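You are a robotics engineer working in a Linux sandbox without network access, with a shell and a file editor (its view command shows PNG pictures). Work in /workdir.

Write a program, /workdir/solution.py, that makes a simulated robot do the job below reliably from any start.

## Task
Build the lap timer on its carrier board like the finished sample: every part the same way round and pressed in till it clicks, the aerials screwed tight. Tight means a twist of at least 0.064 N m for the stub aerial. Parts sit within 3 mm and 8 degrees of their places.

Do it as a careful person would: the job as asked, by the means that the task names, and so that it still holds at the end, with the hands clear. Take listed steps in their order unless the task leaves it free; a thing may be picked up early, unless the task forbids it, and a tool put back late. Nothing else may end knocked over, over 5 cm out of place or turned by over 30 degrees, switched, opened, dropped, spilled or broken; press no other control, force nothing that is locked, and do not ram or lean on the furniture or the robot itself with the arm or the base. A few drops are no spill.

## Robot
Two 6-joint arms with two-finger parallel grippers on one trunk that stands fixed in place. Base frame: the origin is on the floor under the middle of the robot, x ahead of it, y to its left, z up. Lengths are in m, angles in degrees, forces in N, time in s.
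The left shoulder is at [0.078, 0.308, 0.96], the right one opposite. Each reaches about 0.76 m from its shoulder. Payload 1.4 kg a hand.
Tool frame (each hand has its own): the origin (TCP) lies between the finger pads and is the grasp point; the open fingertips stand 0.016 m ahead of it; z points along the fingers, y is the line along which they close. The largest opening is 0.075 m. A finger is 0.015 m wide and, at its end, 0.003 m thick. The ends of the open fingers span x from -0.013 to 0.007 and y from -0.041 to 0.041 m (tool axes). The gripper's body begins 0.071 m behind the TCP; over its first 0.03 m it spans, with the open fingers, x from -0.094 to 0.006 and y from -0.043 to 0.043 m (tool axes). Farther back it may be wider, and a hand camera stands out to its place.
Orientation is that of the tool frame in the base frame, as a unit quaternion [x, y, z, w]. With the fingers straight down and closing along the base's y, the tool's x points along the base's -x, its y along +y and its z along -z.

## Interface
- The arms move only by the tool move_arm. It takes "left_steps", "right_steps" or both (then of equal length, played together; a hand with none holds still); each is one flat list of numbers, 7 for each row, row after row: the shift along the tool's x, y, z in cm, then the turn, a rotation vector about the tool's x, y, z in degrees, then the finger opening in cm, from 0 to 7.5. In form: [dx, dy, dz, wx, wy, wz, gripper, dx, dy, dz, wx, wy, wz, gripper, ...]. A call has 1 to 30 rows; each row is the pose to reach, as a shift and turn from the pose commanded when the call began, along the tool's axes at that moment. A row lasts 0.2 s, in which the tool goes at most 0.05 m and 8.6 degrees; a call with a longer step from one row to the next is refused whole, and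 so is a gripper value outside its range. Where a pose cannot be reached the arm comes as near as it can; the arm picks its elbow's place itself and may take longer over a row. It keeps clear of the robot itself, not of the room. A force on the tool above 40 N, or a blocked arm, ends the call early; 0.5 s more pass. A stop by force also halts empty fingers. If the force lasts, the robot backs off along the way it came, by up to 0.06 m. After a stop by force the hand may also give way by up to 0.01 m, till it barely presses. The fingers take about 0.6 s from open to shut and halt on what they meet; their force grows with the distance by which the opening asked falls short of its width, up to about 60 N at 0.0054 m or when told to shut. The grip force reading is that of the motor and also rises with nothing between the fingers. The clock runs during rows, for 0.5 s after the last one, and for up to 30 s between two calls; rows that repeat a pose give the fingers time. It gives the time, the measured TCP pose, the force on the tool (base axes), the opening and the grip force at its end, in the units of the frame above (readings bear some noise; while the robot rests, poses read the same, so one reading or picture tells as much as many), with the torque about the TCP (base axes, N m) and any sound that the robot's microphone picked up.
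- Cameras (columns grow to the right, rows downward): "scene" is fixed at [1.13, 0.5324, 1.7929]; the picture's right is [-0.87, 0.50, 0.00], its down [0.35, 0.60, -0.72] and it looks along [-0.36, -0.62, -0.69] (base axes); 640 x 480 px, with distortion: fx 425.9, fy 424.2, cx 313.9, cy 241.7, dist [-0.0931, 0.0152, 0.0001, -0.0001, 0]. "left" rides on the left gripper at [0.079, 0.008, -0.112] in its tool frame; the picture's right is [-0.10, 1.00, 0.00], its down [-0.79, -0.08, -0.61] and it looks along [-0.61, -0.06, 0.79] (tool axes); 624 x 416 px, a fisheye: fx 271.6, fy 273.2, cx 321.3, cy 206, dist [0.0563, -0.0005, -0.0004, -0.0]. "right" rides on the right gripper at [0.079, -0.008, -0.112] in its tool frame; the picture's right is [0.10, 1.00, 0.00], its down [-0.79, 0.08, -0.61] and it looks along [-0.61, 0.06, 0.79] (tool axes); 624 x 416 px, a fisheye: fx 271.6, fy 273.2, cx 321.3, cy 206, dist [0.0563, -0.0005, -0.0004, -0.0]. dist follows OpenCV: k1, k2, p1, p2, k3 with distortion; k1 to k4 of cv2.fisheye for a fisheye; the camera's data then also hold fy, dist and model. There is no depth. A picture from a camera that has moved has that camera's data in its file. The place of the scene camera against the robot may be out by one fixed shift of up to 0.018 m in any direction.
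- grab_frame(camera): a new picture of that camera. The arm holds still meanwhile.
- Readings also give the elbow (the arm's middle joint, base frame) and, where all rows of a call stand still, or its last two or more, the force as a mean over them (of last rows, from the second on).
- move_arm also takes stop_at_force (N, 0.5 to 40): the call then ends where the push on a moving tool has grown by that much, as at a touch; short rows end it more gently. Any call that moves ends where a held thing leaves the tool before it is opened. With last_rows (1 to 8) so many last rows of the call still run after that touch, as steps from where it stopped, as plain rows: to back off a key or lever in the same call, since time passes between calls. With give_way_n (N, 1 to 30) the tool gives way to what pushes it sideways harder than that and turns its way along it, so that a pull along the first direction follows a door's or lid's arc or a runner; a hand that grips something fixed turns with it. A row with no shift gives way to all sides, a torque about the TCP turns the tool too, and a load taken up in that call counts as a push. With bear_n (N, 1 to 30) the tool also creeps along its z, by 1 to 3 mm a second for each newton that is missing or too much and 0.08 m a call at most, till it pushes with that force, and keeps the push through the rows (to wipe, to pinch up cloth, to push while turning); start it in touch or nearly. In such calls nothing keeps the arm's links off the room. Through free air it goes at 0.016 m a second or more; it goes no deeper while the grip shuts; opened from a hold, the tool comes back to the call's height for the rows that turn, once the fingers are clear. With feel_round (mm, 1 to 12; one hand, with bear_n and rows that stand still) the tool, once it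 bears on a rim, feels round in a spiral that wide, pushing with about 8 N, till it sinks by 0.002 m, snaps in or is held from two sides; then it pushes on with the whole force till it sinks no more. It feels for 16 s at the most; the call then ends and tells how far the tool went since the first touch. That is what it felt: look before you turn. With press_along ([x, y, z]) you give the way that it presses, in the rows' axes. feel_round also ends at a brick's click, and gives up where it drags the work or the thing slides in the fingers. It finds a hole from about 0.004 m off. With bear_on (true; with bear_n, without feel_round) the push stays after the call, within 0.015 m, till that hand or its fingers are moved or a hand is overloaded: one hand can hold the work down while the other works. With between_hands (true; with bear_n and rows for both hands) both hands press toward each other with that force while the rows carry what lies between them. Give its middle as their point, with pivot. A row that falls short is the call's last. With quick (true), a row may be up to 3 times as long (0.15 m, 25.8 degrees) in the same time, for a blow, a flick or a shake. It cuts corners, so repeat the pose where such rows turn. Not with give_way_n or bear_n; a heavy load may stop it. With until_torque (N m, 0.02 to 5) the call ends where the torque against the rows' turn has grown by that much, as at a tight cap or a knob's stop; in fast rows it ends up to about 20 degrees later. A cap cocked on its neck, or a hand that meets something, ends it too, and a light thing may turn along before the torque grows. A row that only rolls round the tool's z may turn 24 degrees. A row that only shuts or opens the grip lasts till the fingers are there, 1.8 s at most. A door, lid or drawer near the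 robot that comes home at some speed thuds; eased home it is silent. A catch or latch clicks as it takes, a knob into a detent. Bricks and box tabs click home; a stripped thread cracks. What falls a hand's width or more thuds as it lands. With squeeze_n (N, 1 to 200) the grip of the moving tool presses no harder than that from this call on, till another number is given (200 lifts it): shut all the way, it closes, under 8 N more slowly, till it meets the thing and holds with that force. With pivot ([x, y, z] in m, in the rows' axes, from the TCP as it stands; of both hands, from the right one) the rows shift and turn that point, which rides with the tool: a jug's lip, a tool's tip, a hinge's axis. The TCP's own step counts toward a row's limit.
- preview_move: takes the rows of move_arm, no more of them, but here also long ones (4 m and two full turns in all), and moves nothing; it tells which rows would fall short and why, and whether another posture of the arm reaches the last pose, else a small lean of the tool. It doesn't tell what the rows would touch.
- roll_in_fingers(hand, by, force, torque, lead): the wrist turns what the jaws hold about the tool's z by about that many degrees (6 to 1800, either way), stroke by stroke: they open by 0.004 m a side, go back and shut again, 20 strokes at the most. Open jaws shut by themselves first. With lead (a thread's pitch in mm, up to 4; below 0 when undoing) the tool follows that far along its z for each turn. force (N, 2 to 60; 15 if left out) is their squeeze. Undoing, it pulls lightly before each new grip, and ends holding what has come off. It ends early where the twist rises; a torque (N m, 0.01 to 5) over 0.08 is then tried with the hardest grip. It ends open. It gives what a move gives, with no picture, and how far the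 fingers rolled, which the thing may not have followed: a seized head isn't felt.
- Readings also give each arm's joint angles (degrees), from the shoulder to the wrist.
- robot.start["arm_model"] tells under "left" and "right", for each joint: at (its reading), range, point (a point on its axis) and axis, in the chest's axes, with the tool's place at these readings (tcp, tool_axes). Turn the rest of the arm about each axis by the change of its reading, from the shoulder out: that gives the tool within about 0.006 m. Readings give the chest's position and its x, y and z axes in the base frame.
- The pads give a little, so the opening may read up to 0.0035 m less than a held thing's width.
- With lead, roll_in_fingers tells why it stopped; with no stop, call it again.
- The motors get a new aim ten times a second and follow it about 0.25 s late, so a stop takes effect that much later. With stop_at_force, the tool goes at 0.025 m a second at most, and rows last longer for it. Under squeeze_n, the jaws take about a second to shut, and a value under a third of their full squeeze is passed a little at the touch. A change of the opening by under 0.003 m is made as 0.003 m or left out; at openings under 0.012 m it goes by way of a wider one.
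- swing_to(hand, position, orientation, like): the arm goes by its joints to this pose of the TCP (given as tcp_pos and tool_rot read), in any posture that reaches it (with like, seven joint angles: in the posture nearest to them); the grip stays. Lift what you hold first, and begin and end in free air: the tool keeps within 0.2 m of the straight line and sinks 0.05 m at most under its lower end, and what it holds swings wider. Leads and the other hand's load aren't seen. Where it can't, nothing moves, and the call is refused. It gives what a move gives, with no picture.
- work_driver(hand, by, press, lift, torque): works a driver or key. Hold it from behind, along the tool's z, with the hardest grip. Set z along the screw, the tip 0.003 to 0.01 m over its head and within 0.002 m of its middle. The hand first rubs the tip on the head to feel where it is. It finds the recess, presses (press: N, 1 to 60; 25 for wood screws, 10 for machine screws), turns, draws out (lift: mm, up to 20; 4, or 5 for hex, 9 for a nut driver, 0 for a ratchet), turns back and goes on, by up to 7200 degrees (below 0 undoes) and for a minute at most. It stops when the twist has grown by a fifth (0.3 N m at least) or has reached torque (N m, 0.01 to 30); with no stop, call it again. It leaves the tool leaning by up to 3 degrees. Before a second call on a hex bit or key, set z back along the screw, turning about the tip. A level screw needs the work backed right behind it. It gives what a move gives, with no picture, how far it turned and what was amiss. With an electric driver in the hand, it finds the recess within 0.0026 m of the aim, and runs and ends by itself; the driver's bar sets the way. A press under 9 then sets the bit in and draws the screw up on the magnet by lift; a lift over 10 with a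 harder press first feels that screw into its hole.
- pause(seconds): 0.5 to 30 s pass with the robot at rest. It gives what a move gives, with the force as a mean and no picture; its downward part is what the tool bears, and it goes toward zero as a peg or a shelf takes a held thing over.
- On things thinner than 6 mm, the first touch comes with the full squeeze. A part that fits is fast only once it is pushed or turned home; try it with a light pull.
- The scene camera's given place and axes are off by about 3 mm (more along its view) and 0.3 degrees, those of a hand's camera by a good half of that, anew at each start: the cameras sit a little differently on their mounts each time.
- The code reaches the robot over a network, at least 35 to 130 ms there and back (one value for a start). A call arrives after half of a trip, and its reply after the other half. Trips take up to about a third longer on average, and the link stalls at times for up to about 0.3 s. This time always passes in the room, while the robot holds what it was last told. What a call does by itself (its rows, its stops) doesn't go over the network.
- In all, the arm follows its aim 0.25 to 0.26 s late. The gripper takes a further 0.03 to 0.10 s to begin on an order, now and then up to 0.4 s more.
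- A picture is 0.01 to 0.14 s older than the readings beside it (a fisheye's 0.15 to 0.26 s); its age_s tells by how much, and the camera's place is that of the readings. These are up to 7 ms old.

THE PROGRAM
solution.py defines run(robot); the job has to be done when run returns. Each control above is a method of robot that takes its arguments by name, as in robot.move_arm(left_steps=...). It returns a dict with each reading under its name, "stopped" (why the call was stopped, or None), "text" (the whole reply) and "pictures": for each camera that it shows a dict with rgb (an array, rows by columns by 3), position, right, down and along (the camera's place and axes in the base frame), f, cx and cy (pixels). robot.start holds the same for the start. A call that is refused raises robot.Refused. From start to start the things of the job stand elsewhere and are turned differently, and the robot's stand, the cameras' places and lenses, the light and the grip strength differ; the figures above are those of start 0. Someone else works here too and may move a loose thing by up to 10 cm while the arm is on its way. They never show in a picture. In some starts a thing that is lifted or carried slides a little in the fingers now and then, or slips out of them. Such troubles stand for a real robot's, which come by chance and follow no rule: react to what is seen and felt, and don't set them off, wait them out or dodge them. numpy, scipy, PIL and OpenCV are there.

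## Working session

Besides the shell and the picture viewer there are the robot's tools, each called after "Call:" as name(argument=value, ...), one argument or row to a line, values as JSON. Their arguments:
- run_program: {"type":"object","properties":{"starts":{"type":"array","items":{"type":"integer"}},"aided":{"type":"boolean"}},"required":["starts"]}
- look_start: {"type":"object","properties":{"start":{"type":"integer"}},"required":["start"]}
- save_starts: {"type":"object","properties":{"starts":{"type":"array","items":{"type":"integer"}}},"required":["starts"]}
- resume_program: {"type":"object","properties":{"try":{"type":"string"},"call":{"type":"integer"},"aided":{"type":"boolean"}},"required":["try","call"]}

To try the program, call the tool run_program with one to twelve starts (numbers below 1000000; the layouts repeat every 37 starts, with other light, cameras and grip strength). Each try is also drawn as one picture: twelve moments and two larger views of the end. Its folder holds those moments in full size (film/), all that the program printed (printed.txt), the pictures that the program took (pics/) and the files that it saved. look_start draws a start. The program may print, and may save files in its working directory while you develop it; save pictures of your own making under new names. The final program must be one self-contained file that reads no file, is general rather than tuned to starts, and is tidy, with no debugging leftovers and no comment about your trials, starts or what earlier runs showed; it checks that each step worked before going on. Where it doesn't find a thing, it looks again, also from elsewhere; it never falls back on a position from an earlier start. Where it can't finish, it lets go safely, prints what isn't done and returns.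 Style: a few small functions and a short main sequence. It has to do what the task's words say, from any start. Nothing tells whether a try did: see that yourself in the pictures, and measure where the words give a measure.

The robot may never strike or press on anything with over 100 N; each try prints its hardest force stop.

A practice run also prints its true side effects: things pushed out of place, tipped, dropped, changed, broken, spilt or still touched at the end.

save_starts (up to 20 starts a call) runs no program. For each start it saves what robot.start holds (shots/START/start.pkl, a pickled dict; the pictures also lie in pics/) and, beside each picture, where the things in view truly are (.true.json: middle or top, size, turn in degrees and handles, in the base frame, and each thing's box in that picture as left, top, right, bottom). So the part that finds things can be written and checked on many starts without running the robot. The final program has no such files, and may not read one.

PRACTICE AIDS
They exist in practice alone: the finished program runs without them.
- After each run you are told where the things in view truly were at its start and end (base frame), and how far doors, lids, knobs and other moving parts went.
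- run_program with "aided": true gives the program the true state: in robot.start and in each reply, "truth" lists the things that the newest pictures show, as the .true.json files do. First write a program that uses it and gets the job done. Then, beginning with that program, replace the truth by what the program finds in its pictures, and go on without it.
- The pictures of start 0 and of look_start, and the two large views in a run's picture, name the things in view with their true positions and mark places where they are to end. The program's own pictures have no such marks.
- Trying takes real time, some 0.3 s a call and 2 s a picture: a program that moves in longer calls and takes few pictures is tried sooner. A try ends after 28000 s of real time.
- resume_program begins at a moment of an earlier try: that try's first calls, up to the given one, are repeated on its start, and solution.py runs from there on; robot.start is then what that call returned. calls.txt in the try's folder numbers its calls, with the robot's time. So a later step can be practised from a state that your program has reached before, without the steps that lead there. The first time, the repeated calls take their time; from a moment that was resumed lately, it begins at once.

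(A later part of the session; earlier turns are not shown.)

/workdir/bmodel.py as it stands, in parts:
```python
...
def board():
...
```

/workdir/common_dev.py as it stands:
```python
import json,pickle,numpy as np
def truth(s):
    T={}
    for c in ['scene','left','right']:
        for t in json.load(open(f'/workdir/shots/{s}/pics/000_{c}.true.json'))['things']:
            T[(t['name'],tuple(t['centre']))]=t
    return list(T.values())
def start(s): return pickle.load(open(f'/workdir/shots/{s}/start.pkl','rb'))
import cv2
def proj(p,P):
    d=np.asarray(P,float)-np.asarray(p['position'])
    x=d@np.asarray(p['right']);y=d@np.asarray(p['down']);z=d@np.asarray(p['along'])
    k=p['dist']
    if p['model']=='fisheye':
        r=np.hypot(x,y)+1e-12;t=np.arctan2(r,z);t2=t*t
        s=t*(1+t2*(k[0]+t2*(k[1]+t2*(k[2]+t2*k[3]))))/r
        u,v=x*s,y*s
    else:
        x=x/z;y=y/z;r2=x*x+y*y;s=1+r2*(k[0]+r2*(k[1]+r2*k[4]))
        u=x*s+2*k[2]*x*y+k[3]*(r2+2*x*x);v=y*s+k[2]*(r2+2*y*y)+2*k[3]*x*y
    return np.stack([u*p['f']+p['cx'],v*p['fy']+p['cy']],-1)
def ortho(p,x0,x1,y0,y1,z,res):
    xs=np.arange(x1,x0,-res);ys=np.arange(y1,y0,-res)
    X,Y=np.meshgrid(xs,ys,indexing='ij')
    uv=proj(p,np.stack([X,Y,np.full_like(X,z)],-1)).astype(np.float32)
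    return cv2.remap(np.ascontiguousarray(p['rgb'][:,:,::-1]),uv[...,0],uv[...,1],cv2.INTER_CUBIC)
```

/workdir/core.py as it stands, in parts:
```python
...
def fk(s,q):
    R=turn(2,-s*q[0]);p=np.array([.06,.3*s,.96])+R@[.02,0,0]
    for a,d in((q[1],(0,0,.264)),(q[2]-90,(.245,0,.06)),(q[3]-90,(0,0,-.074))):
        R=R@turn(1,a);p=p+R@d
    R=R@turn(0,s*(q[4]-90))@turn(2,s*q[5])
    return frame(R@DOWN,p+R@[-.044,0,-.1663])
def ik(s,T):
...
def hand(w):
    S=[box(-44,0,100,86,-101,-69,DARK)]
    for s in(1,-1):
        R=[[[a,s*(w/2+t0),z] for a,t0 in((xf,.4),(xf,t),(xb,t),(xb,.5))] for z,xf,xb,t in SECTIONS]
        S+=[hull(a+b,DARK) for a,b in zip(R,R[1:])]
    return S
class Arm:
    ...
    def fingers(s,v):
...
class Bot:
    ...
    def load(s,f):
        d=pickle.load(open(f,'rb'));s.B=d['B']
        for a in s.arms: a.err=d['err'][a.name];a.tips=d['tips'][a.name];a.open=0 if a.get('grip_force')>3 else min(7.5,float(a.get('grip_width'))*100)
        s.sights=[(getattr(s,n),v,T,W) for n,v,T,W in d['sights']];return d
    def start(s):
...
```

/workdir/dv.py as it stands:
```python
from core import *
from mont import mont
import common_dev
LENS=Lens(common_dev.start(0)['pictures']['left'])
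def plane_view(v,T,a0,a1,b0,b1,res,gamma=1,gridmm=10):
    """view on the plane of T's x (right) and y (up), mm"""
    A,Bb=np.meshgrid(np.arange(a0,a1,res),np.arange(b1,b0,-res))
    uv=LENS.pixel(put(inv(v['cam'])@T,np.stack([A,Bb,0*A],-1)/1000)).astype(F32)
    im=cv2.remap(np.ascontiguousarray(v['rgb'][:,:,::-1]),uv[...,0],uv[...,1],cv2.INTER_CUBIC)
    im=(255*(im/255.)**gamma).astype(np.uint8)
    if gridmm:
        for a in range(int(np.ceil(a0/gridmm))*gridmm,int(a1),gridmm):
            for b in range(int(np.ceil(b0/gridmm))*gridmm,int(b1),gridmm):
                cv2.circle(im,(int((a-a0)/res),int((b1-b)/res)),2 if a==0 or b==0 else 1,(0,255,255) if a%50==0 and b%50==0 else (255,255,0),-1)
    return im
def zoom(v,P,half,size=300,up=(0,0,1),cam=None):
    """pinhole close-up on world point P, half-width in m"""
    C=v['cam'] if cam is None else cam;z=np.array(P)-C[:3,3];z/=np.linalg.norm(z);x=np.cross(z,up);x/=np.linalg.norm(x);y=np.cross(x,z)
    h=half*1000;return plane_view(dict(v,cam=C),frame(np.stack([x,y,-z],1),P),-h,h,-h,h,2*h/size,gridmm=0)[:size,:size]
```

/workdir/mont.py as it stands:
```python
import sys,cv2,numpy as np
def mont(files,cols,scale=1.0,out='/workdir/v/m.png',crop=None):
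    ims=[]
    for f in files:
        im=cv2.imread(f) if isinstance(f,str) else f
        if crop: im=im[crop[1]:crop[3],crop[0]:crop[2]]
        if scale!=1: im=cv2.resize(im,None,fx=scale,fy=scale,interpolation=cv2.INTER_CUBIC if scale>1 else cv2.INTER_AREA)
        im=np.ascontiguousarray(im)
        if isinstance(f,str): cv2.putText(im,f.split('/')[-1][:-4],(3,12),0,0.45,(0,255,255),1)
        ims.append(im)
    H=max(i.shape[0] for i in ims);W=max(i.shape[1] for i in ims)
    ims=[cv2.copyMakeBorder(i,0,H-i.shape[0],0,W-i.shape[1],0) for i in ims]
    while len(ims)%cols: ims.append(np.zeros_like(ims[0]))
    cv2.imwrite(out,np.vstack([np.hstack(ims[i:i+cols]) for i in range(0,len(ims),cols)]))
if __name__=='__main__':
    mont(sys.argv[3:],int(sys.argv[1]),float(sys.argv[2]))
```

```bash
cd /workdir; sed 's/np.float64//g' runs/020_start3/printed.txt | head -24 | cut -c1-420; python mont.py 3 .65 $(ls runs/020_start3/film/*.png | sed -n '5,10p')
```

```text
sight right 136 [ 2.19  0.62 -0.24 -1.77  0.75  2.67] 0.38
sight right 190 [ 2.16  0.82  1.    0.21 -0.83 -0.17] 0.36
sight right 176 [ 1.22 -1.52  0.29  0.03 -0.06 -0.31] 0.35
  t=12.6/18/3 p=[ 33.21 -68.31  99.32] lag=[152.55 366.38 -50.37] F=[-3.8 -2.7  1. ] M=[ 0.04 -0.01  0.02] w=0.0751 gf=0.0 {'right hand out of reach, approached as far as the arm can': "row 2 (row 2: the arm can't take that pose from this posture; short by 0.008 m and 0.0 degrees)"}
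  t=15.4/21/3 p=[ 11.38  60.93 126.35] lag=[-8.42 10.95  6.36] F=[ 8.  -0.8  0.1] M=[-0.01  0.03 -0.12] w=0.0751 gf=0.1 {'left hand out of reach, approached as far as the arm can': 'row 11 (row 11: the arm would meet the other arm; short by 0.013 m and 0.0 degrees)'}
sight left 149 [ -4.17 -10.22   4.24  -1.22   1.27   1.41] 0.39
  t=17.5/26/5 p=[ 12.92  66.83 126.27] lag=[-15.2   66.01  66.42] F=[-1.2  0.4 -1.1] M=[-0.01 -0.02 -0.03] w=0.0751 gf=0.0 {'left hand out of reach, approached as far as the arm can': 'row 1 (row 1: the arm would meet the other arm; short by 0.014 m and 7.0 degrees)'}
sight left 139 [-0.02  0.35 -0.23  0.   -0.02 -0.01] 0.36
  t=19.5/30/5 p=[20.89 68.04 96.77] lag=[-30.11  -1.91  47.09] F=[-7.3  1.5 -1.3] M=[-0.1  -0.07 -0.07] w=0.0751 gf=0.1 {'left hand out of reach, approached as far as the arm can': 'row 2 (row 2: the arm would meet the other arm; short by 0.016 m and 5.0 degrees)'}
sight left 166 [-0.04  0.78 -0.14 -0.08 -0.15  0.09] 0.34
B [501.39 102.07 767.6 ] [ 0.17  0.12 -0.29 -0.76  1.18 -1.85  1.47 -0.92  2.7   0.03  0.06  0.01 -0.    0.   -0.02  0.01  0.   -0.  ] [-0.19  0.28 -0.5  -0.65  0.26  2.89 -0.27 -0.57  0.55  0.    0.03  0.09 -0.    0.17  0.    0.1   0.    0.  ]
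pitch 20 room 57.14921999685011 (array([ 19.51,  36.9 ,  97.22,  30.41,  77.17, -38.74]), (0.13089424552018558))
[(30, (29.9), (1.4)), (25, (25.0), (0.4)), (20, (19.5), (1.2)), (15, (15.0), (0.2)), (10, (13.4), (2.7)), (5, (12.9), (4.7)), (0, (12.3), (7.3)), (-5, (11.9), (9.4))]
pitch 50 room 50.928772078012756 (array([ 10.75,  27.85, 124.23,  -9.97,  54.53, -36.72]), (0.2217224819720574))
[(35, (35.0), (1.1)), (30, (29.7), (0.8)), (25, (25.0), (0.6)), (20, (19.0), (1.6)), (15, (14.9), (0.7)), (10, (13.0), (2.4)), (5, (12.2), (4.3)), (0, (12.2), (6.0)), (-5, (11.4), (9.5))]
pitch 60 room 44.59433467293576 (array([  7.84,  25.67, 130.54, -22.95,  46.85, -32.77]), (0.24547146501006728))
[(55, (54.6), (3.6)), (50, (49.2), (2.4)), (45, (44.3), (0.8)), (40, (38.3), (1.6)), (35, (34.1), (1.6)), (30, (28.5), (1.8)), (25, (24.5), (4.1)), (20, (23.3), (5.6)), (15, (22.6), (10.1)), (10, (21.5), (14.6)), (5, (20.7), (20.7))]
pitch 72 room 32.239147970326115 (array([  7.72,  24.61, 142.79, -53.7 ,  50.22, -15.7 ]), (0.2938782784282307))
[(80, (79.2), (1.8)), (75, (73.5), (0.7)), (70, (68.5), (3.5)), (65, (63.9), (0.6)), (60, (58.4), (2.8)), (55, (56.3), (9.6)), (50, (56.6), (15.6)), (45, (57.1), (20.0)), (40, (57.3), (29.8))]
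pitch -30 room 18.612681285670163 (array([ 21.34,  54.56,  77.86,  68.47, 112.05, -44.55]), (0.07862498247834354))
[(30, (30.7), (2.4)), (25, (25.0), (0.9)), (20, (21.0), (0.8)), (15, (16.1), (1.7)), (10, (13.1), (2.3)), (5, (12.5), (5.6)), (0, (12.3), (3.4)), (-5, (11.7), (6.7))]
pitch -42 room 3.782547035101615 (array([ 23.54,  63.17,  65.48,  83.17, 119.02, -38.03]), (0.05165632161155442))
  t=83.0/121/7 p=[ -82.02 -360.9    95.8 ] lag=[-2.32 -0.99 47.24] F=[0.5 0.8 0.8] M=[-0.01  0.02  0.  ] w=0.0133 gf=0.0 {'right hand out of reach, approached as far as the arm can': 'row 2 (row 2: joint 4 at its end (1 is at the shoulder); short by 0.002 m and 3.0 degrees)'}
[(45, (45.8), (-1.5)), (40, (41.8), (0.8)), (35, (33.8), (0.6)), (30, (30.9), (3.5)), (25, (25.7), (1.3)), (20, (21.4), (2.8)), (15, (19.5), (3.0)), (10, (19.3), (3.5)), (5, (18.7), (5.5)), (0, (18.7), (7.8))]
```

View /workdir/v/m.png

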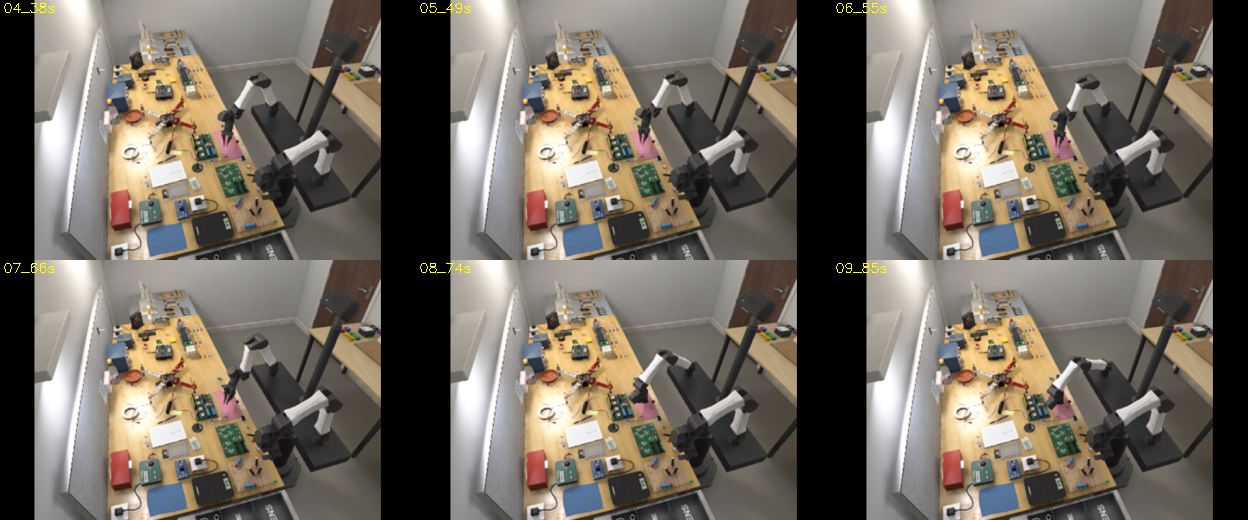

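```bash
cd /workdir; cat t6.py; cat > t13.py <<'E'
from common_dev import *
import collections
B=json.load(open('boards.json'))
for s in range(37):
    b=B[str(s)]
    for t in truth(s):
        if t['name'] in("red key cap","green key cap","menu knob"): print(s,t['name'],np.round(np.array(t['centre'])-[b[0],b[1],.76],3),t['size'],t['tilt'],t.get('foot_top_z'))
print([t for t in truth(33) if 'aerial' in t['name'] or 'cell' in t['name']])
E
python t13.py | cut -c1-1500 | tail -45
```

```text
from dv import *
from scipy.spatial import ConvexHull
D=pickle.load(open('runs/006_start33/log.pkl','rb'));L=D['log']
print(D['err'])
def mount0(side): return frame(turn(2,90+side*5.6)@turn(0,-37.75),[.0789,.0077*side,-.1123])
SEC=[(16,5,-6,1.3),(0,6,-19,4.5),(-20,7,-37,10.5),(-38,7,-55,19),(-48,7,-95,23),(-71,7,-95,26)]
ims=[]
for i in (6,8,23,21):
    v=L[i];side=1 if v['h']=='left' else -1;M=mount0(side)@step(D['err'][v['h']][6:12]/U)
    k=3;im=cv2.resize(v['rgb'][:,:,::-1],None,fx=k,fy=k,interpolation=cv2.INTER_CUBIC);im=(255*(im/255.)**.6).astype(np.uint8)
    for s in(1,-1):
        P=np.array([[[a,s*(v['w']*500+t0),z] for a,t0 in((xf,0),(xf,t),(xb,t),(xb,0))] for z,xf,xb,t in SEC])/1000
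        px=((LENS.pixel(put(inv(M),P))+.5)*k-.5).round().astype(np.int32)
        for r in px: cv2.polylines(im,[r],True,(0,255,255),1)
        for j in range(4): cv2.polylines(im,[np.ascontiguousarray(px[:,j])],False,(0,255,0),1)
    ims.append(im[150*k:340*k,(120 if v['w']>.05 else 190)*k:(500 if v['w']>.05 else 450)*k])
mont(ims,2,.75)
[{'name': 'round cell', 'centre': [0.388, 0.275, 0.779], 'size': [0.065, 0.018, 0.018], 'yaw': 176.0, 'tilt': 0, 'foot_top_z': [0.77, 0.788], 'box': [547, 176, 576, 213]}, {'name': 'round cell', 'centre': [0.312, 0.124, 0.769], 'size': [0.065, 0.018, 0.018], 'yaw': -21.0, 'tilt': 0, 'foot_top_z': [0.76, 0.778], 'box': [495, 108, 541, 157]}, {'name': 'stub aerial', 'centre': [0.449, 0.167, 0.776], 'size': [0.013, 0.013, 0.05], 'yaw': 152.0, 'tilt': 90, 'foot_top_z': [0.769, 0.784], 'box': [491, 205, 510, 224]}, {'name': 'stub aerial', 'centre': [0.416, 0.173, 0.776], 'size': [0.013, 0.013, 0.05], 'yaw': 37.0, 'tilt': 90, 'foot_top_z': [0.769, 0.784], 'box': [498, 191, 526, 208]}, {'name': 'stub aerial', 'centre': [0.385, 0.182, 0.776], 'size': [0.013, 0.013, 0.05], 'yaw': 50.0, 'tilt': 90, 'foot_top_z': [0.768, 0.784], 'box': [512, 172, 541, 196]}, {'name': 'stub aerial', 'centre': [0.536, 0.223, 0.766], 'size': [0.013, 0.013, 0.05], 'yaw': -5.0, 'tilt': 90, 'foot_top_z': [0.757, 0.775], 'box': [487, 241, 509, 252]}]
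```

```bash
mkdir -p /workdir/src /workdir/old; cd /workdir; mv t[0-9]*.py pg*.p* g[01].pkl o[01].txt lib0.py old/ 2>/dev/null
cat > src/a_geometry.py <<'E'
"""Builds the lap timer on its carrier board.

Lengths are in mm and angles in degrees. Poses are 4 x 4 matrices in the carrier's frame:
x away from the robot, y to its left, z up from the top of the carrier's circuit board.
"""
from dataclasses import dataclass, field

import cv2
import numpy as np
from scipy.ndimage import map_coordinates
from scipy.optimize import least_squares
from scipy.spatial import ConvexHull
from scipy.spatial.transform import Rotation

cv2.setNumThreads(1)
inv, norm, F32 = np.linalg.inv, np.linalg.norm, np.float32


class Trouble(Exception):
    """A step did not work."""


# ---------------------------------------------------------------- poses and convex solids

def at(x=0.0, y=0.0, z=0.0):
    """A shift. Arrays give a stack of poses."""
    shift = np.stack(np.broadcast_arrays(x, y, z), -1)
    pose = np.tile(np.eye(4), shift.shape[:-1] + (1, 1))
    pose[..., :3, 3] = shift
    return pose


def turn(axis, angle):
    """A turn about 'x', 'y' or 'z'. Arrays give a stack of poses."""
    a, b = {'x': (1, 2), 'y': (2, 0), 'z': (0, 1)}[axis]
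    angle = np.radians(angle)
    pose = np.tile(np.eye(4), np.shape(angle) + (1, 1))
    pose[..., a, a] = pose[..., b, b] = np.cos(angle)
    pose[..., b, a] = np.sin(angle)
    pose[..., a, b] = -np.sin(angle)
    return pose


def frame(axes, origin):
    pose = at(*origin)
    pose[:3, :3] = axes
    return pose


def step(change):
    """The pose of a shift and a rotation vector."""
    return frame(Rotation.from_rotvec(change[3:], degrees=True).as_matrix(), change[:3])


def gap(a, b):
    """The shift and rotation vector that lead from pose a to pose b, in the axes of a."""
    d = inv(a) @ b
    return np.concatenate([d[..., :3, 3], Rotation.from_matrix(d[..., :3, :3]).as_rotvec(degrees=True)], -1)


def put(pose, points):
    return np.asarray(points) @ pose[:3, :3].T + pose[:3, 3]


def origin(pose):
    return pose[..., :3, 3]


@dataclass(eq=False)
class Solid:
    """The points p with normals @ p <= offsets; each face has a colour."""
    normals: np.ndarray
    offsets: np.ndarray
    corners: np.ndarray
    colours: np.ndarray


def moved(pose, solids):
    turned = [s.normals @ pose[:3, :3].T for s in solids]
    return [Solid(n, s.offsets + n @ origin(pose), put(pose, s.corners), s.colours) for s, n in zip(solids, turned)]


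def prism(outline, low, high, side, top=None, bottom=None):
    edges = np.roll(outline, -1, 0) - outline
    out = edges[:, ::-1] * [1, -1] / norm(edges, axis=1, keepdims=True)
    normals = np.r_[[[0, 0, 1], [0, 0, -1]], np.pad(out, ((0, 0), (0, 1)))]
    offsets = np.r_[high, -low, (out * outline).sum(1)]
    if np.abs(edges).max() > 30:  # long edges bulge in a fisheye picture
        outline = np.concatenate([outline + edges * share for share in np.arange(0, 1, .1)])
    corners = np.concatenate([np.c_[outline, np.full(len(outline), z)] for z in (low, high)])
    return Solid(normals, offsets, corners, np.array([top or side, bottom or side] + [side] * len(out), F32))


def box(x, y, length, width, *rest, **colours):
    return prism(np.array([[1, 1], [-1, 1], [-1, -1], [1, -1]]) * [length / 2, width / 2] + [x, y], *rest, **colours)


def rod(x, y, diameter, *rest, sides=16, **colours):
    angles = (np.arange(sides) + .5) * 2 * np.pi / sides
    return prism(np.c_[np.cos(angles), np.sin(angles)] * diameter / 2 + [x, y], *rest, **colours)


def hull(points, colour):
    planes = np.unique(ConvexHull(points).equations.round(5), axis=0)
    return Solid(planes[:, :3], -planes[:, 3], np.array(points), np.array([colour] * len(planes), F32))


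def corners(solids):
    return np.concatenate([s.corners for s in solids])


E
cat > src/b_models.py <<'E'
# ---------------------------------------------------------------- the carrier, the bench, the parts, the hand

BLACK, DARK, GREY, SILVER, WHITE = (24, 23, 24), (35, 33, 37), (112, 110, 110), (150, 148, 152), (190, 190, 194)
RED, GREEN, GOLD, BOARD = (175, 38, 38), (55, 155, 68), (178, 138, 46), (38, 100, 62)
WOOD, PINK, PLANK = (190, 160, 100), (190, 125, 160), (170, 135, 105)
CARRIER_HEIGHT = 767.6
BENCH = -7.6
ROWS = (-81, -27, 27, 81)


def socket(x, y, length, width, low=0.0):
    walls = [box(x + s * (length - 1.5) / 2, y, 1.5, width, low, low + 6.8, GREY, WHITE) for s in (1, -1)]
    walls += [box(x, y + s * (width - 1.5) / 2, length - 3, 1.5, low, low + 6.8, GREY, WHITE) for s in (1, -1)]
    for wall in walls:
        wall.colours[wall.normals[:, :2] @ (wall.corners.mean(0)[:2] - [x, y]) < -.5] = 74
    return walls + [box(x, y, length - 1.5, width - 1.5, low, low + .3, (45, 45, 45))]


def legend(x, y, length, width, colour=(115, 150, 132)):
    return [box(x, y, length, width, 0, .05, colour)]


def bay(x, y, length, width, spacing, far, near):
    """The two sockets of a module and the print round them."""
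    solids = socket(x + spacing, y, 8.05, far + 3.6) + socket(x - spacing, y, 8.05, near + 3.6)
    for s in (1, -1):
        solids += legend(x + s * (length + 3) / 2, y, .6, width + 3, WHITE)
        solids += legend(x, y + s * (width + 3) / 2, length + 3, .6, WHITE)
    return solids + legend(x, y, 4.5, min(width - 3, 29))


def carrier():
    solids = [box(0, 0, 140.6, 219.6, -2, 0, BOARD), box(0, 0, 146.3, 225.6, BENCH, -2, (68, 70, 84))]
    for y in ROWS:
        solids += bay(30, y, 28, 24, 10, 18, 11)
        solids += [rod(58, y, 11, 0, 5.9, GOLD, sides=6), rod(58, y, 5.5, 0, 10.8, GOLD, sides=10)]
    solids += bay(-32, 4, 48, 22, 19, 16, 10) + bay(-10, -44, 26, 40, 9, 26, 14) + bay(-10, -93, 24, 20, 8, 15, 9)
    solids += socket(58, 54, 12.6, 14.6) + socket(58, -54, 13.6, 13.6)
    for y, colour in ((-32, RED), (-61, GREEN)):
        solids += [box(-50, y, 11.8, 11.8, 0, 4.8, colour), rod(-50, y, 3.9, 0, 8.5, DARK, sides=8)]
    solids += [box(-50, -93, 12.8, 12.8, 0, 6.7, (100, 98, 108)), rod(-50, -93, 6, 0, 16, GREY, sides=10)]
    for x in (-14, -50):
        solids += [box(x, 68, 19, 72, 0, 1.8, DARK), box(x, 33.6, 19, 3.2, 0, 13.8, DARK, RED),
                   box(x, 102.4, 19, 3.2, 0, 13.8, DARK),
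                   box(x, 53.2, 2.3, 9.6, 0, 1.9, RED), box(x, 53.2, 9.6, 2.3, 0, 1.9, RED)]
        solids += [box(x + a, 68 + b, 2.7, 7.6, 0, 10.8, DARK) for a in (10.9, -10.9) for b in (23.7, -23.7)]
    solids += [rod(x, y, 6, 0, 1.5, GREY, sides=8) for x in (66, -66) for y in (105.5, -105.5)]
    for words in ((45, 54, 4, 15), (45, -54, 3.5, 19), (-62, -32, 5, 18), (-62, -61, 4.5, 19), (-64, -91, 5, 19),
                  (-66, 67, 4.5, 52)):
        solids += legend(*words)
    return solids


CARRIER = carrier()

# Cross-sections of a finger from tip to root: tool z, front x, back x, thickness.
FINGER = np.array([(16, 5, -6, 3), (-13, 6.6, -30.7, 7), (-38, 7, -55, 17), (-48, 7, -95, 23), (-71, 7, -95, 24)])


def finger_rings(opening, side):
    return np.array([[(x, side * (opening / 2 + y), z) for x, y in ((front, .4), (front, t), (back, t), (back, .5))]
                     for z, front, back, t in FINGER])


def hand_solids(opening):
    rings = [finger_rings(opening, side) for side in (1, -1)]
    pieces = [hull(np.r_[r[i], r[i + 1]], DARK) for i in range(len(FINGER) - 1) for r in rings]
    return pieces + [box(-44, 0, 100, 86, -101, -69, DARK)]


E
cat > src/c_vision.py <<'E'
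# ---------------------------------------------------------------- drawing solids and fitting them to pictures

def blur(image, sigma):
    return cv2.GaussianBlur(image, (0, 0), sigma)


def grow(image, pixels):
    return cv2.dilate(image, cv2.getStructuringElement(cv2.MORPH_ELLIPSE, (2 * pixels + 1,) * 2))


def mean4(samples):
    return (samples[:, :, 0] + samples[:, :, 1] + samples[:, :, 2] + samples[:, :, 3]) * F32(.25)


class Lens:
    """A hand's fisheye, with four sample rays through each pixel."""

    def __init__(self, picture):
        self.focal = np.array([picture['f'], picture['fy']])
        self.centre = np.array([picture['cx'], picture['cy']])
        self.dist = picture['dist']
        self.size = np.array(picture['rgb'].shape[1::-1])
        pixels = np.stack(np.meshgrid(*map(np.arange, self.size)), -1)
        samples = pixels[:, :, None] + np.array([[-1, -3], [3, -1], [1, 3], [-3, 1]]) / 8
        self.rays = np.ascontiguousarray(np.moveaxis(self.ray(samples), -1, 0), F32)
        self.lit = norm((pixels - self.centre) / self.focal, axis=-1) < 1.15

    def bend(self, angle):
        return angle * np.polyval([*self.dist[3::-1], 1], angle ** 2)

    def pixel(self, points):
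        off = np.hypot(points[..., 0], points[..., 1]) + 1e-9
        return points[..., :2] * (self.bend(np.arctan2(off, points[..., 2])) / off)[..., None] * self.focal + self.centre

    def ray(self, pixels):
        flat = (pixels - self.centre) / self.focal
        off = norm(flat, axis=-1, keepdims=True) + 1e-12
        angles = np.linspace(0, 1.6, 3000)
        angle = np.interp(off, self.bend(angles), angles)
        return np.concatenate([flat / off * np.sin(angle), np.cos(angle)], -1)

    def window(self, points, pad):
        pixels = self.pixel(points)
        low = np.clip(pixels.min(0) - pad, 0, self.size - 8).astype(int)
        high = np.clip(pixels.max(0) + pad, low + 8, self.size).astype(int)
        return np.s_[low[1]:high[1], low[0]:high[0]]


class Drawing:
    """Bodies, each (solids, pose in the camera's frame), as a lens sees them within a window."""

    def __init__(self, lens, bodies, window):
        self.rays = lens.rays[(slice(None), *window)]
        self.face = np.zeros(self.rays.shape[1:], np.int32)
        self.nearness = np.zeros(self.rays.shape[1:], F32)
        faces, count = [np.array([[-1, *WOOD, 0, 0, 0]])], 1
        for body, (solids, pose) in enumerate(bodies):
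            eye = origin(inv(pose))
            pixels = lens.pixel(put(pose, corners(solids))) - [window[1].start, window[0].start]
            firsts = np.cumsum([0] + [len(s.corners) for s in solids[:-1]])
            lows = np.maximum(np.minimum.reduceat(pixels, firsts) - 1, 0).astype(int)
            highs = np.minimum(np.maximum.reduceat(pixels, firsts) + 2.5, self.face.shape[1::-1]).astype(int)
            for solid, (left, top), (right, bottom) in zip(solids, lows, highs):
                if right > left and bottom > top:
                    self.cast(solid.normals @ pose[:3, :3].T, solid.offsets - solid.normals @ eye,
                              np.s_[top:bottom, left:right], count)
                count += len(solid.offsets)
            colours = np.concatenate([s.colours for s in solids])
            faces.append(np.c_[np.full(len(colours), body), colours, np.concatenate([s.normals for s in solids])])
        faces = np.concatenate(faces)
        self.body, self.colours, self.normals = faces[:, 0], faces[:, 1:4].astype(F32), faces[:, 4:]

    def cast(self, normals, distances, part, first):
        front = np.flatnonzero(distances < 0)
        if len(front):
            cuts = (normals / distances[:, None]).astype(F32) @ self.rays[(slice(None), *part)].reshape(3, -1)
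            entry, nearness = cuts[front].min(0), self.nearness[part]
            hit = (entry > cuts[distances >= 0].max(0)) & (entry > nearness.ravel())
            nearness[hit.reshape(nearness.shape)] = entry[hit]
            self.face[part][hit.reshape(nearness.shape)] = first + front[cuts[front][:, hit].argmin(0)]

    def paint(self, image, usable, sigma, palette):
        """The drawing in the colours that suit the picture: one for each sort of face, shaded on large ones."""
        sorts = np.unique(np.c_[self.body, self.colours, np.round(self.normals * 1.4)], axis=0, return_inverse=True)[1]
        sort = sorts.ravel()[self.face]
        if palette is None:
            palette = np.zeros((sorts.max() + 1, 3), F32)
            palette[sorts.ravel()] = self.colours
            inside, outside = usable & (sort.min(2) > 0), usable & (sort.max(2) == 0)
            if inside.any():
                palette *= np.clip(image[inside].mean(0) / mean4(palette[sort])[inside].mean(0), .6, 1.8).mean()
            if outside.any():
                palette[0] = np.median(image[outside], 0)
        seen = sort[usable].ravel()
        counts = np.bincount(seen, minlength=len(palette))
        covers = [blur(mean4((sort == k).astype(F32)), sigma) for k in sorted({0, *np.flatnonzero(counts > 12000)})]

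        def painted():
            drawn = blur(mean4(palette[sort]), sigma)
            rest = image - drawn
            for cover in covers:
                pure = cover ** 4 * usable
                drawn += (cover / (blur(pure, 5 * sigma) + .01))[..., None] * blur(rest * pure[..., None], 5 * sigma)
            return drawn

        rest = np.clip(image - painted(), -50, 50)[usable]
        sums = np.stack([np.bincount(seen, np.repeat(rest[:, c], 4), len(palette)) for c in range(3)], 1)
        palette = palette + (sums / (counts[:, None] + 20)).astype(F32)
        return painted(), palette


@dataclass
class View:
    """A hand camera's picture with the camera's pose, the jaws' opening and the joints' readings."""
    rgb: np.ndarray
    lens: Lens
    camera: np.ndarray
    mount: np.ndarray
    opening: float
    joints: np.ndarray

    def __post_init__(self):
        self.hand = hand_solids(self.opening)
        self.clear = self.beside(self.hand)
        self.beyond_tips = self.beside(self.hand[4:])

    def beside(self, solids):
        """The pixels that these pieces of the hand leave free."""
        hidden = np.zeros(self.rgb.shape[:2], np.uint8)
        for solid in solids:
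            outline = self.lens.pixel(put(inv(self.mount), solid.corners)).round().astype(np.int32)
            cv2.fillConvexPoly(hidden, cv2.convexHull(outline), 1)
        hidden[int(self.lens.pixel(put(inv(self.mount), [6, 0, -66]))[1]):] = 1
        return (grow(hidden, 3) == 0) & self.lens.lit

    @property
    def tool(self):
        return self.camera @ inv(self.mount)

    def pixel(self, points):
        return self.lens.pixel(put(inv(self.camera), points))


def edge_equations(view, bodies, sigma, palette, usable):
    """Normal equations for the step of the first body that brings its drawn edges onto the picture's."""
    solids, pose = bodies[0]
    window = view.lens.window(put(pose, corners(solids)), 8)
    drawing, usable = Drawing(view.lens, bodies, window), usable[window]
    image = blur(view.rgb[window].astype(F32), np.sqrt(sigma ** 2 - .45))
    drawn, palette = drawing.paint(image, usable, sigma, palette)
    body = drawing.body[drawing.face]
    own, other = (cv2.dilate(np.where(mine, drawing.nearness, 0).max(2), None, iterations=int(sigma + more))
                  for mine, more in ((body == 0, .6), (body > 0, 1.2)))
    slope = np.stack([cv2.Sobel(drawn, -1, a, 1 - a, scale=1 / 8) for a in (1, 0)], -1)
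    edge = usable & (own > other * .985) & ((slope ** 2).sum((2, 3)) > 9)
    if edge.sum() < 20:
        return np.zeros((6, 6)), np.zeros(6), palette, 0.0
    points = put(inv(pose), drawing.rays[:, edge].mean(2).T / own[edge][:, None])
    pixels = view.lens.pixel(put(pose, points))
    flow = np.stack([view.lens.pixel(put(pose @ step(d), points)) - pixels for d in np.eye(6) * 1e-3], -1) * 1e3
    rest = image - drawn
    trust = 1 / (1 + blur((rest ** 2).sum(2), 1.5)[edge] / 500)
    weight = trust / (60 * sigma)
    rows = (slope[edge] @ flow * weight[:, None, None]).reshape(-1, 6)
    return rows.T @ rows, -rows.T @ (rest[edge] * weight[:, None]).ravel(), palette, float((trust ** 2).mean())


def align(view, solids, pose, prior, others=(), sigmas=(2, 2, 1.3, 1.3, .9, .9, .9)):
    """Refines a body's pose. The prior is the guess's inverse covariance, in the body's axes.

    Gives the pose, the information that the picture adds and how well the edges agree (0 to 1).
    """
    eye, guess, palette = inv(view.camera), pose, None
    others = [(view.hand[:4], inv(view.mount))] + [(s, eye @ p) for s, p in others]
    for sigma in sigmas:
        matrix, pull, palette, agreement = edge_equations(view, [(solids, eye @ pose), *others], sigma, palette,
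                                                          view.beyond_tips)
        pose = pose @ step(np.linalg.solve(matrix + prior, pull + prior @ gap(pose, guess)))
    return pose, matrix, agreement


def spread(*deviations):
    return np.diag(1 / np.array(deviations, float) ** 2)


def match_patches(view, solids, reach, size):
    """Corrects the camera's pose roughly by seeking patches of the drawn solids. Gives how many agree."""
    lens, pose = view.lens, inv(view.camera)
    window = lens.window(put(pose, corners(solids)), 4)
    drawing = Drawing(lens, [(solids, pose)], window)
    drawn = blur(mean4(drawing.colours[drawing.face]), 1.2)
    image = cv2.copyMakeBorder(blur(view.rgb.astype(F32), 1), *[reach] * 4, cv2.BORDER_REPLICATE)
    drawn, image = drawn - blur(drawn, 5), (image - blur(image, 5))[window[0].start:, window[1].start:]
    points, pixels = [], []
    for y in range(0, drawn.shape[0] - size + 1, size // 2):
        for x in range(0, drawn.shape[1] - size + 1, size // 2):
            patch, middle = np.s_[y:y + size, x:x + size], (y + size // 2, x + size // 2)
            if drawing.face[middle].min() and view.clear[window][patch].mean() > .85 and drawn[patch].std() > 8:
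                field_of_search = image[y:y + size + 2 * reach, x:x + size + 2 * reach]
                _, best, _, place = cv2.minMaxLoc(cv2.matchTemplate(field_of_search, drawn[patch], cv2.TM_CCOEFF_NORMED))
                pixel = np.array([window[1].start + middle[1], window[0].start + middle[0]])
                if best > .45:
                    points.append(put(view.camera, lens.ray(pixel) / drawing.nearness[middle].mean()))
                    pixels.append(pixel + place - reach)
    if len(points) < 5:
        return 0

    def misses(change):
        return lens.pixel(put(pose @ step(change), points)) - pixels

    change = np.zeros(6)
    for scale in (reach / 4, 1.5):
        change = least_squares(lambda c: np.r_[misses(c).ravel(), c * np.repeat([.07, .3], 3)], change,
                               loss='cauchy', f_scale=scale).x
    view.camera = inv(pose @ step(change))
    return int((norm(misses(change), axis=1) < 2.5).sum())


def register(view, solids, others=(), reaches=(20,)):
    """Fixes the camera's pose by the carrier in its picture. Gives the fit's information, or None."""
    before = view.camera
    if min(match_patches(view, solids, reach, 24 + reach // 3) for reach in reaches) < 12:
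        view.camera = before
        return None
    others = [(s, view.camera @ inv(before) @ p) for s, p in others]
    pose, information, _ = align(view, solids, np.eye(4), spread(20, 20, 20, 5, 5, 5), others, (1.5, 1.1, .9, .9))
    view.camera = inv(pose) @ view.camera
    return information


def finger_offset(view, mount):
    """Where the TCP is in the camera's frame, from the edges of the open fingers."""
    grey, eye = blur(view.rgb.astype(F32).mean(2), .7), inv(mount)
    z, across, rows = np.arange(14, -37, -2.), np.arange(-9, 9.01, .1), []
    front, back, thick = (np.interp(-z, -FINGER[:, 0], column) for column in FINGER.T[1:])
    for side in (1, -1):
        outer = np.c_[front, side * (view.opening / 2 + thick), z]
        inner = np.c_[back, np.full(len(z), side * (view.opening / 2 + .5)), z][:11]
        for edge, way in ((put(eye, outer), side), (put(eye, inner), -side)):
            pixels = view.lens.pixel(edge)
            normal = np.gradient(pixels, axis=0)[:, ::-1] * [1, -1]
            normal *= np.sign(normal[:, :1]) * way / norm(normal, axis=1, keepdims=True)
            lines = pixels[:, None] + normal[:, None] * across[:, None]
            shade = map_coordinates(grey, [lines[..., 1], lines[..., 0]])
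            rise = (shade[:, 10:] - shade[:, :-10]) / (shade[:, :-10] + 20)
            rise *= np.minimum.accumulate(shade, 1)[:, :-10] < 70
            flow = [((view.lens.pixel(edge + d) - pixels) * normal).sum(1) * 10 for d in np.eye(3) * .1]
            rows.append(np.stack([across[5:-5][rise.argmax(1)], *flow], 1) * np.clip(rise.max(1) / .4, 0, 1)[:, None])
    rows = np.concatenate(rows)
    fit = least_squares(lambda x: np.r_[rows[:, 1:] @ x - rows[:, 0], x * .15], np.zeros(3), loss='cauchy', f_scale=.4)
    return origin(eye) + fit.x


E
cat > t1.py <<'E'
import pickle,numpy as np,core
from core import fk,ik,gap,U
d=pickle.load(open('runs/020_start3/log.pkl','rb'))
E=[];Q=[]
for m in d['moves']:
    s=1 if m['h']=='left' else -1
    E.append(gap(fk(s,m['q']),m['read'])*U);Q.append(ik(s,m['read'])[0]-m['q'])
print(np.mean(E,0),np.std(E,0),np.mean(Q,0),np.std(Q,0));print(d['moves'][5]['q'],d['moves'][5]['text'])
print(pickle.load(open('shots/0/start.pkl','rb'))['arm_model'])
E
python t1.py | cut -c1-1500
```

```text
[-0.02 -0.   -0.   -0.01  0.01 -0.01] [0.28 0.24 0.22 0.07 0.05 0.06] [ 0.   -0.   -0.01  0.02 -0.   -0.01] [0.04 0.06 0.09 0.11 0.07 0.06]
[15.9 49.  52.8 67.6 92.3 15.6] time: 17.5
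left_tcp_pos: [0.5142, 0.165, 0.8975]
left_tool_rot: [0.0, 0.996, -0.006, 0.094]
left_contact_force: [-1.2, 0.4, -1.1]
left_ft_torque: [-0.01, -0.02, -0.03]
left_grip_width: 0.0751
left_grip_force: 0.0
left_joint angles: [15.9, 49.0, 0.0, 52.8, 67.6, 92.3, 15.6]
left_elbow: [0.2711, 0.2399, 1.1328]
left hand out of reach, approached as far as the arm can: row 1 (row 1: the arm would meet the other arm; short by 0.014 m and 7.0 degrees)
right_tcp_pos: [0.5326, 0.034, 0.8727]
right_tool_rot: [0.141, 0.937, -0.055, 0.315]
right_contact_force: [-1.1, -0.8, 0.3]
right_ft_torque: [0.05, -0.01, 0.03]
right_grip_width: 0.0751
right_grip_force: 0.0
right_joint angles: [40.9, 72.7, 0.0, 16.9, 69.1, 121.4, 52.0]
right_elbow: [0.2661, -0.122, 1.0391]
left joints allow a turn about the tool's z of: [0.0, -60.0]
chest position: [0.0001, 0.0001, 0.9601]
chest axes: [[1.0, 0.0, 0.0], [0.0, 1.0, 0.0], [0.0, 0.0, 1.0]]
{'left': {'at': [-22.93, 5.5, 0.0, 99.95, 74.55, 90.73, -22.99], 'range': [[-148.0, 173.0], [-88.0, 118.0], [0.0, 0.0], [2.0, 175.0], [-88.0, 88.0], [2.0, 178.0], [-118.0, 118.0]], 'point': [[0.06, 0.3, -0.0409], [0.0784, 0.3078, 0.0], [0.0784, 0.3078, 0.0], [0.1017, 0.3176, 0.2628], [0.3339, 0.4159, 0.2554], [0.3703, 0.4313, 0.1814], [0.3338, 0.4163, 0.1461]], 'axis': [[0.0, 0.0, -1.0], [-0.3897, 0.921, 0.0], [0.0, 0.0, 0.0], [-0.3897, 0.921, 0.0], [-0.3897, 0.921, 0.0], [0.921, 0.3897, 0.0001], [0.0048, -0.0117, 0.9999]], 'slides': [False, False, False, False, False, False, False], 'tcp': [0.2891, 0.4179, 0.0153], 'tool_axes': [[-1.0, 0.0009, 0.0048], [0.001, 0.9999, 0.0117], [-0.0048, 0.0117, -0.9999]]}, 'right': {'at': [17.79, 15.73, 0.0, 87.26, 77.06, 90.21, 17.81], 'range': [[-148.0, 173.0], [-88.0, 118.0], [0.0, 0.0], [2.0, 175.0], [-88.0, 88.0], [2.0, 178.0], [-118.0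, 118.0]], 'point': [[0.06, -0.3, -0.0409], [0.079, -0.2939, 0.0], [0.079, -0.2939, 0.0], [0.1472, -0.272, 0.2541], [0.3874, -0.1949, 0.2575], [0.4249, -0.1829, 0.1835], [0.3873, -0.1951, 0.1482]], 'axis': [[0.0, 0.0, 1.0], [-0.3055, 0.9522, 0.0], [0.0, 0.0, 0.0], [-0.3055, 0.9522, 0.0], [-0.3055, 0.9522, 0.0], [-0.9522, -0.3055, 0.0008], [0.0004, -0.0037, -1.0]], 'slides': [False, False, False, False, False, False, False], 'tcp': [0.3434, -0.1956, 0.0172], 'tool_axes': [[-1.0, 0.0004, -0.0004], [0.0004, 1.0, -0.0037], [0.0004, -0.0037, -1.0]]}}
```

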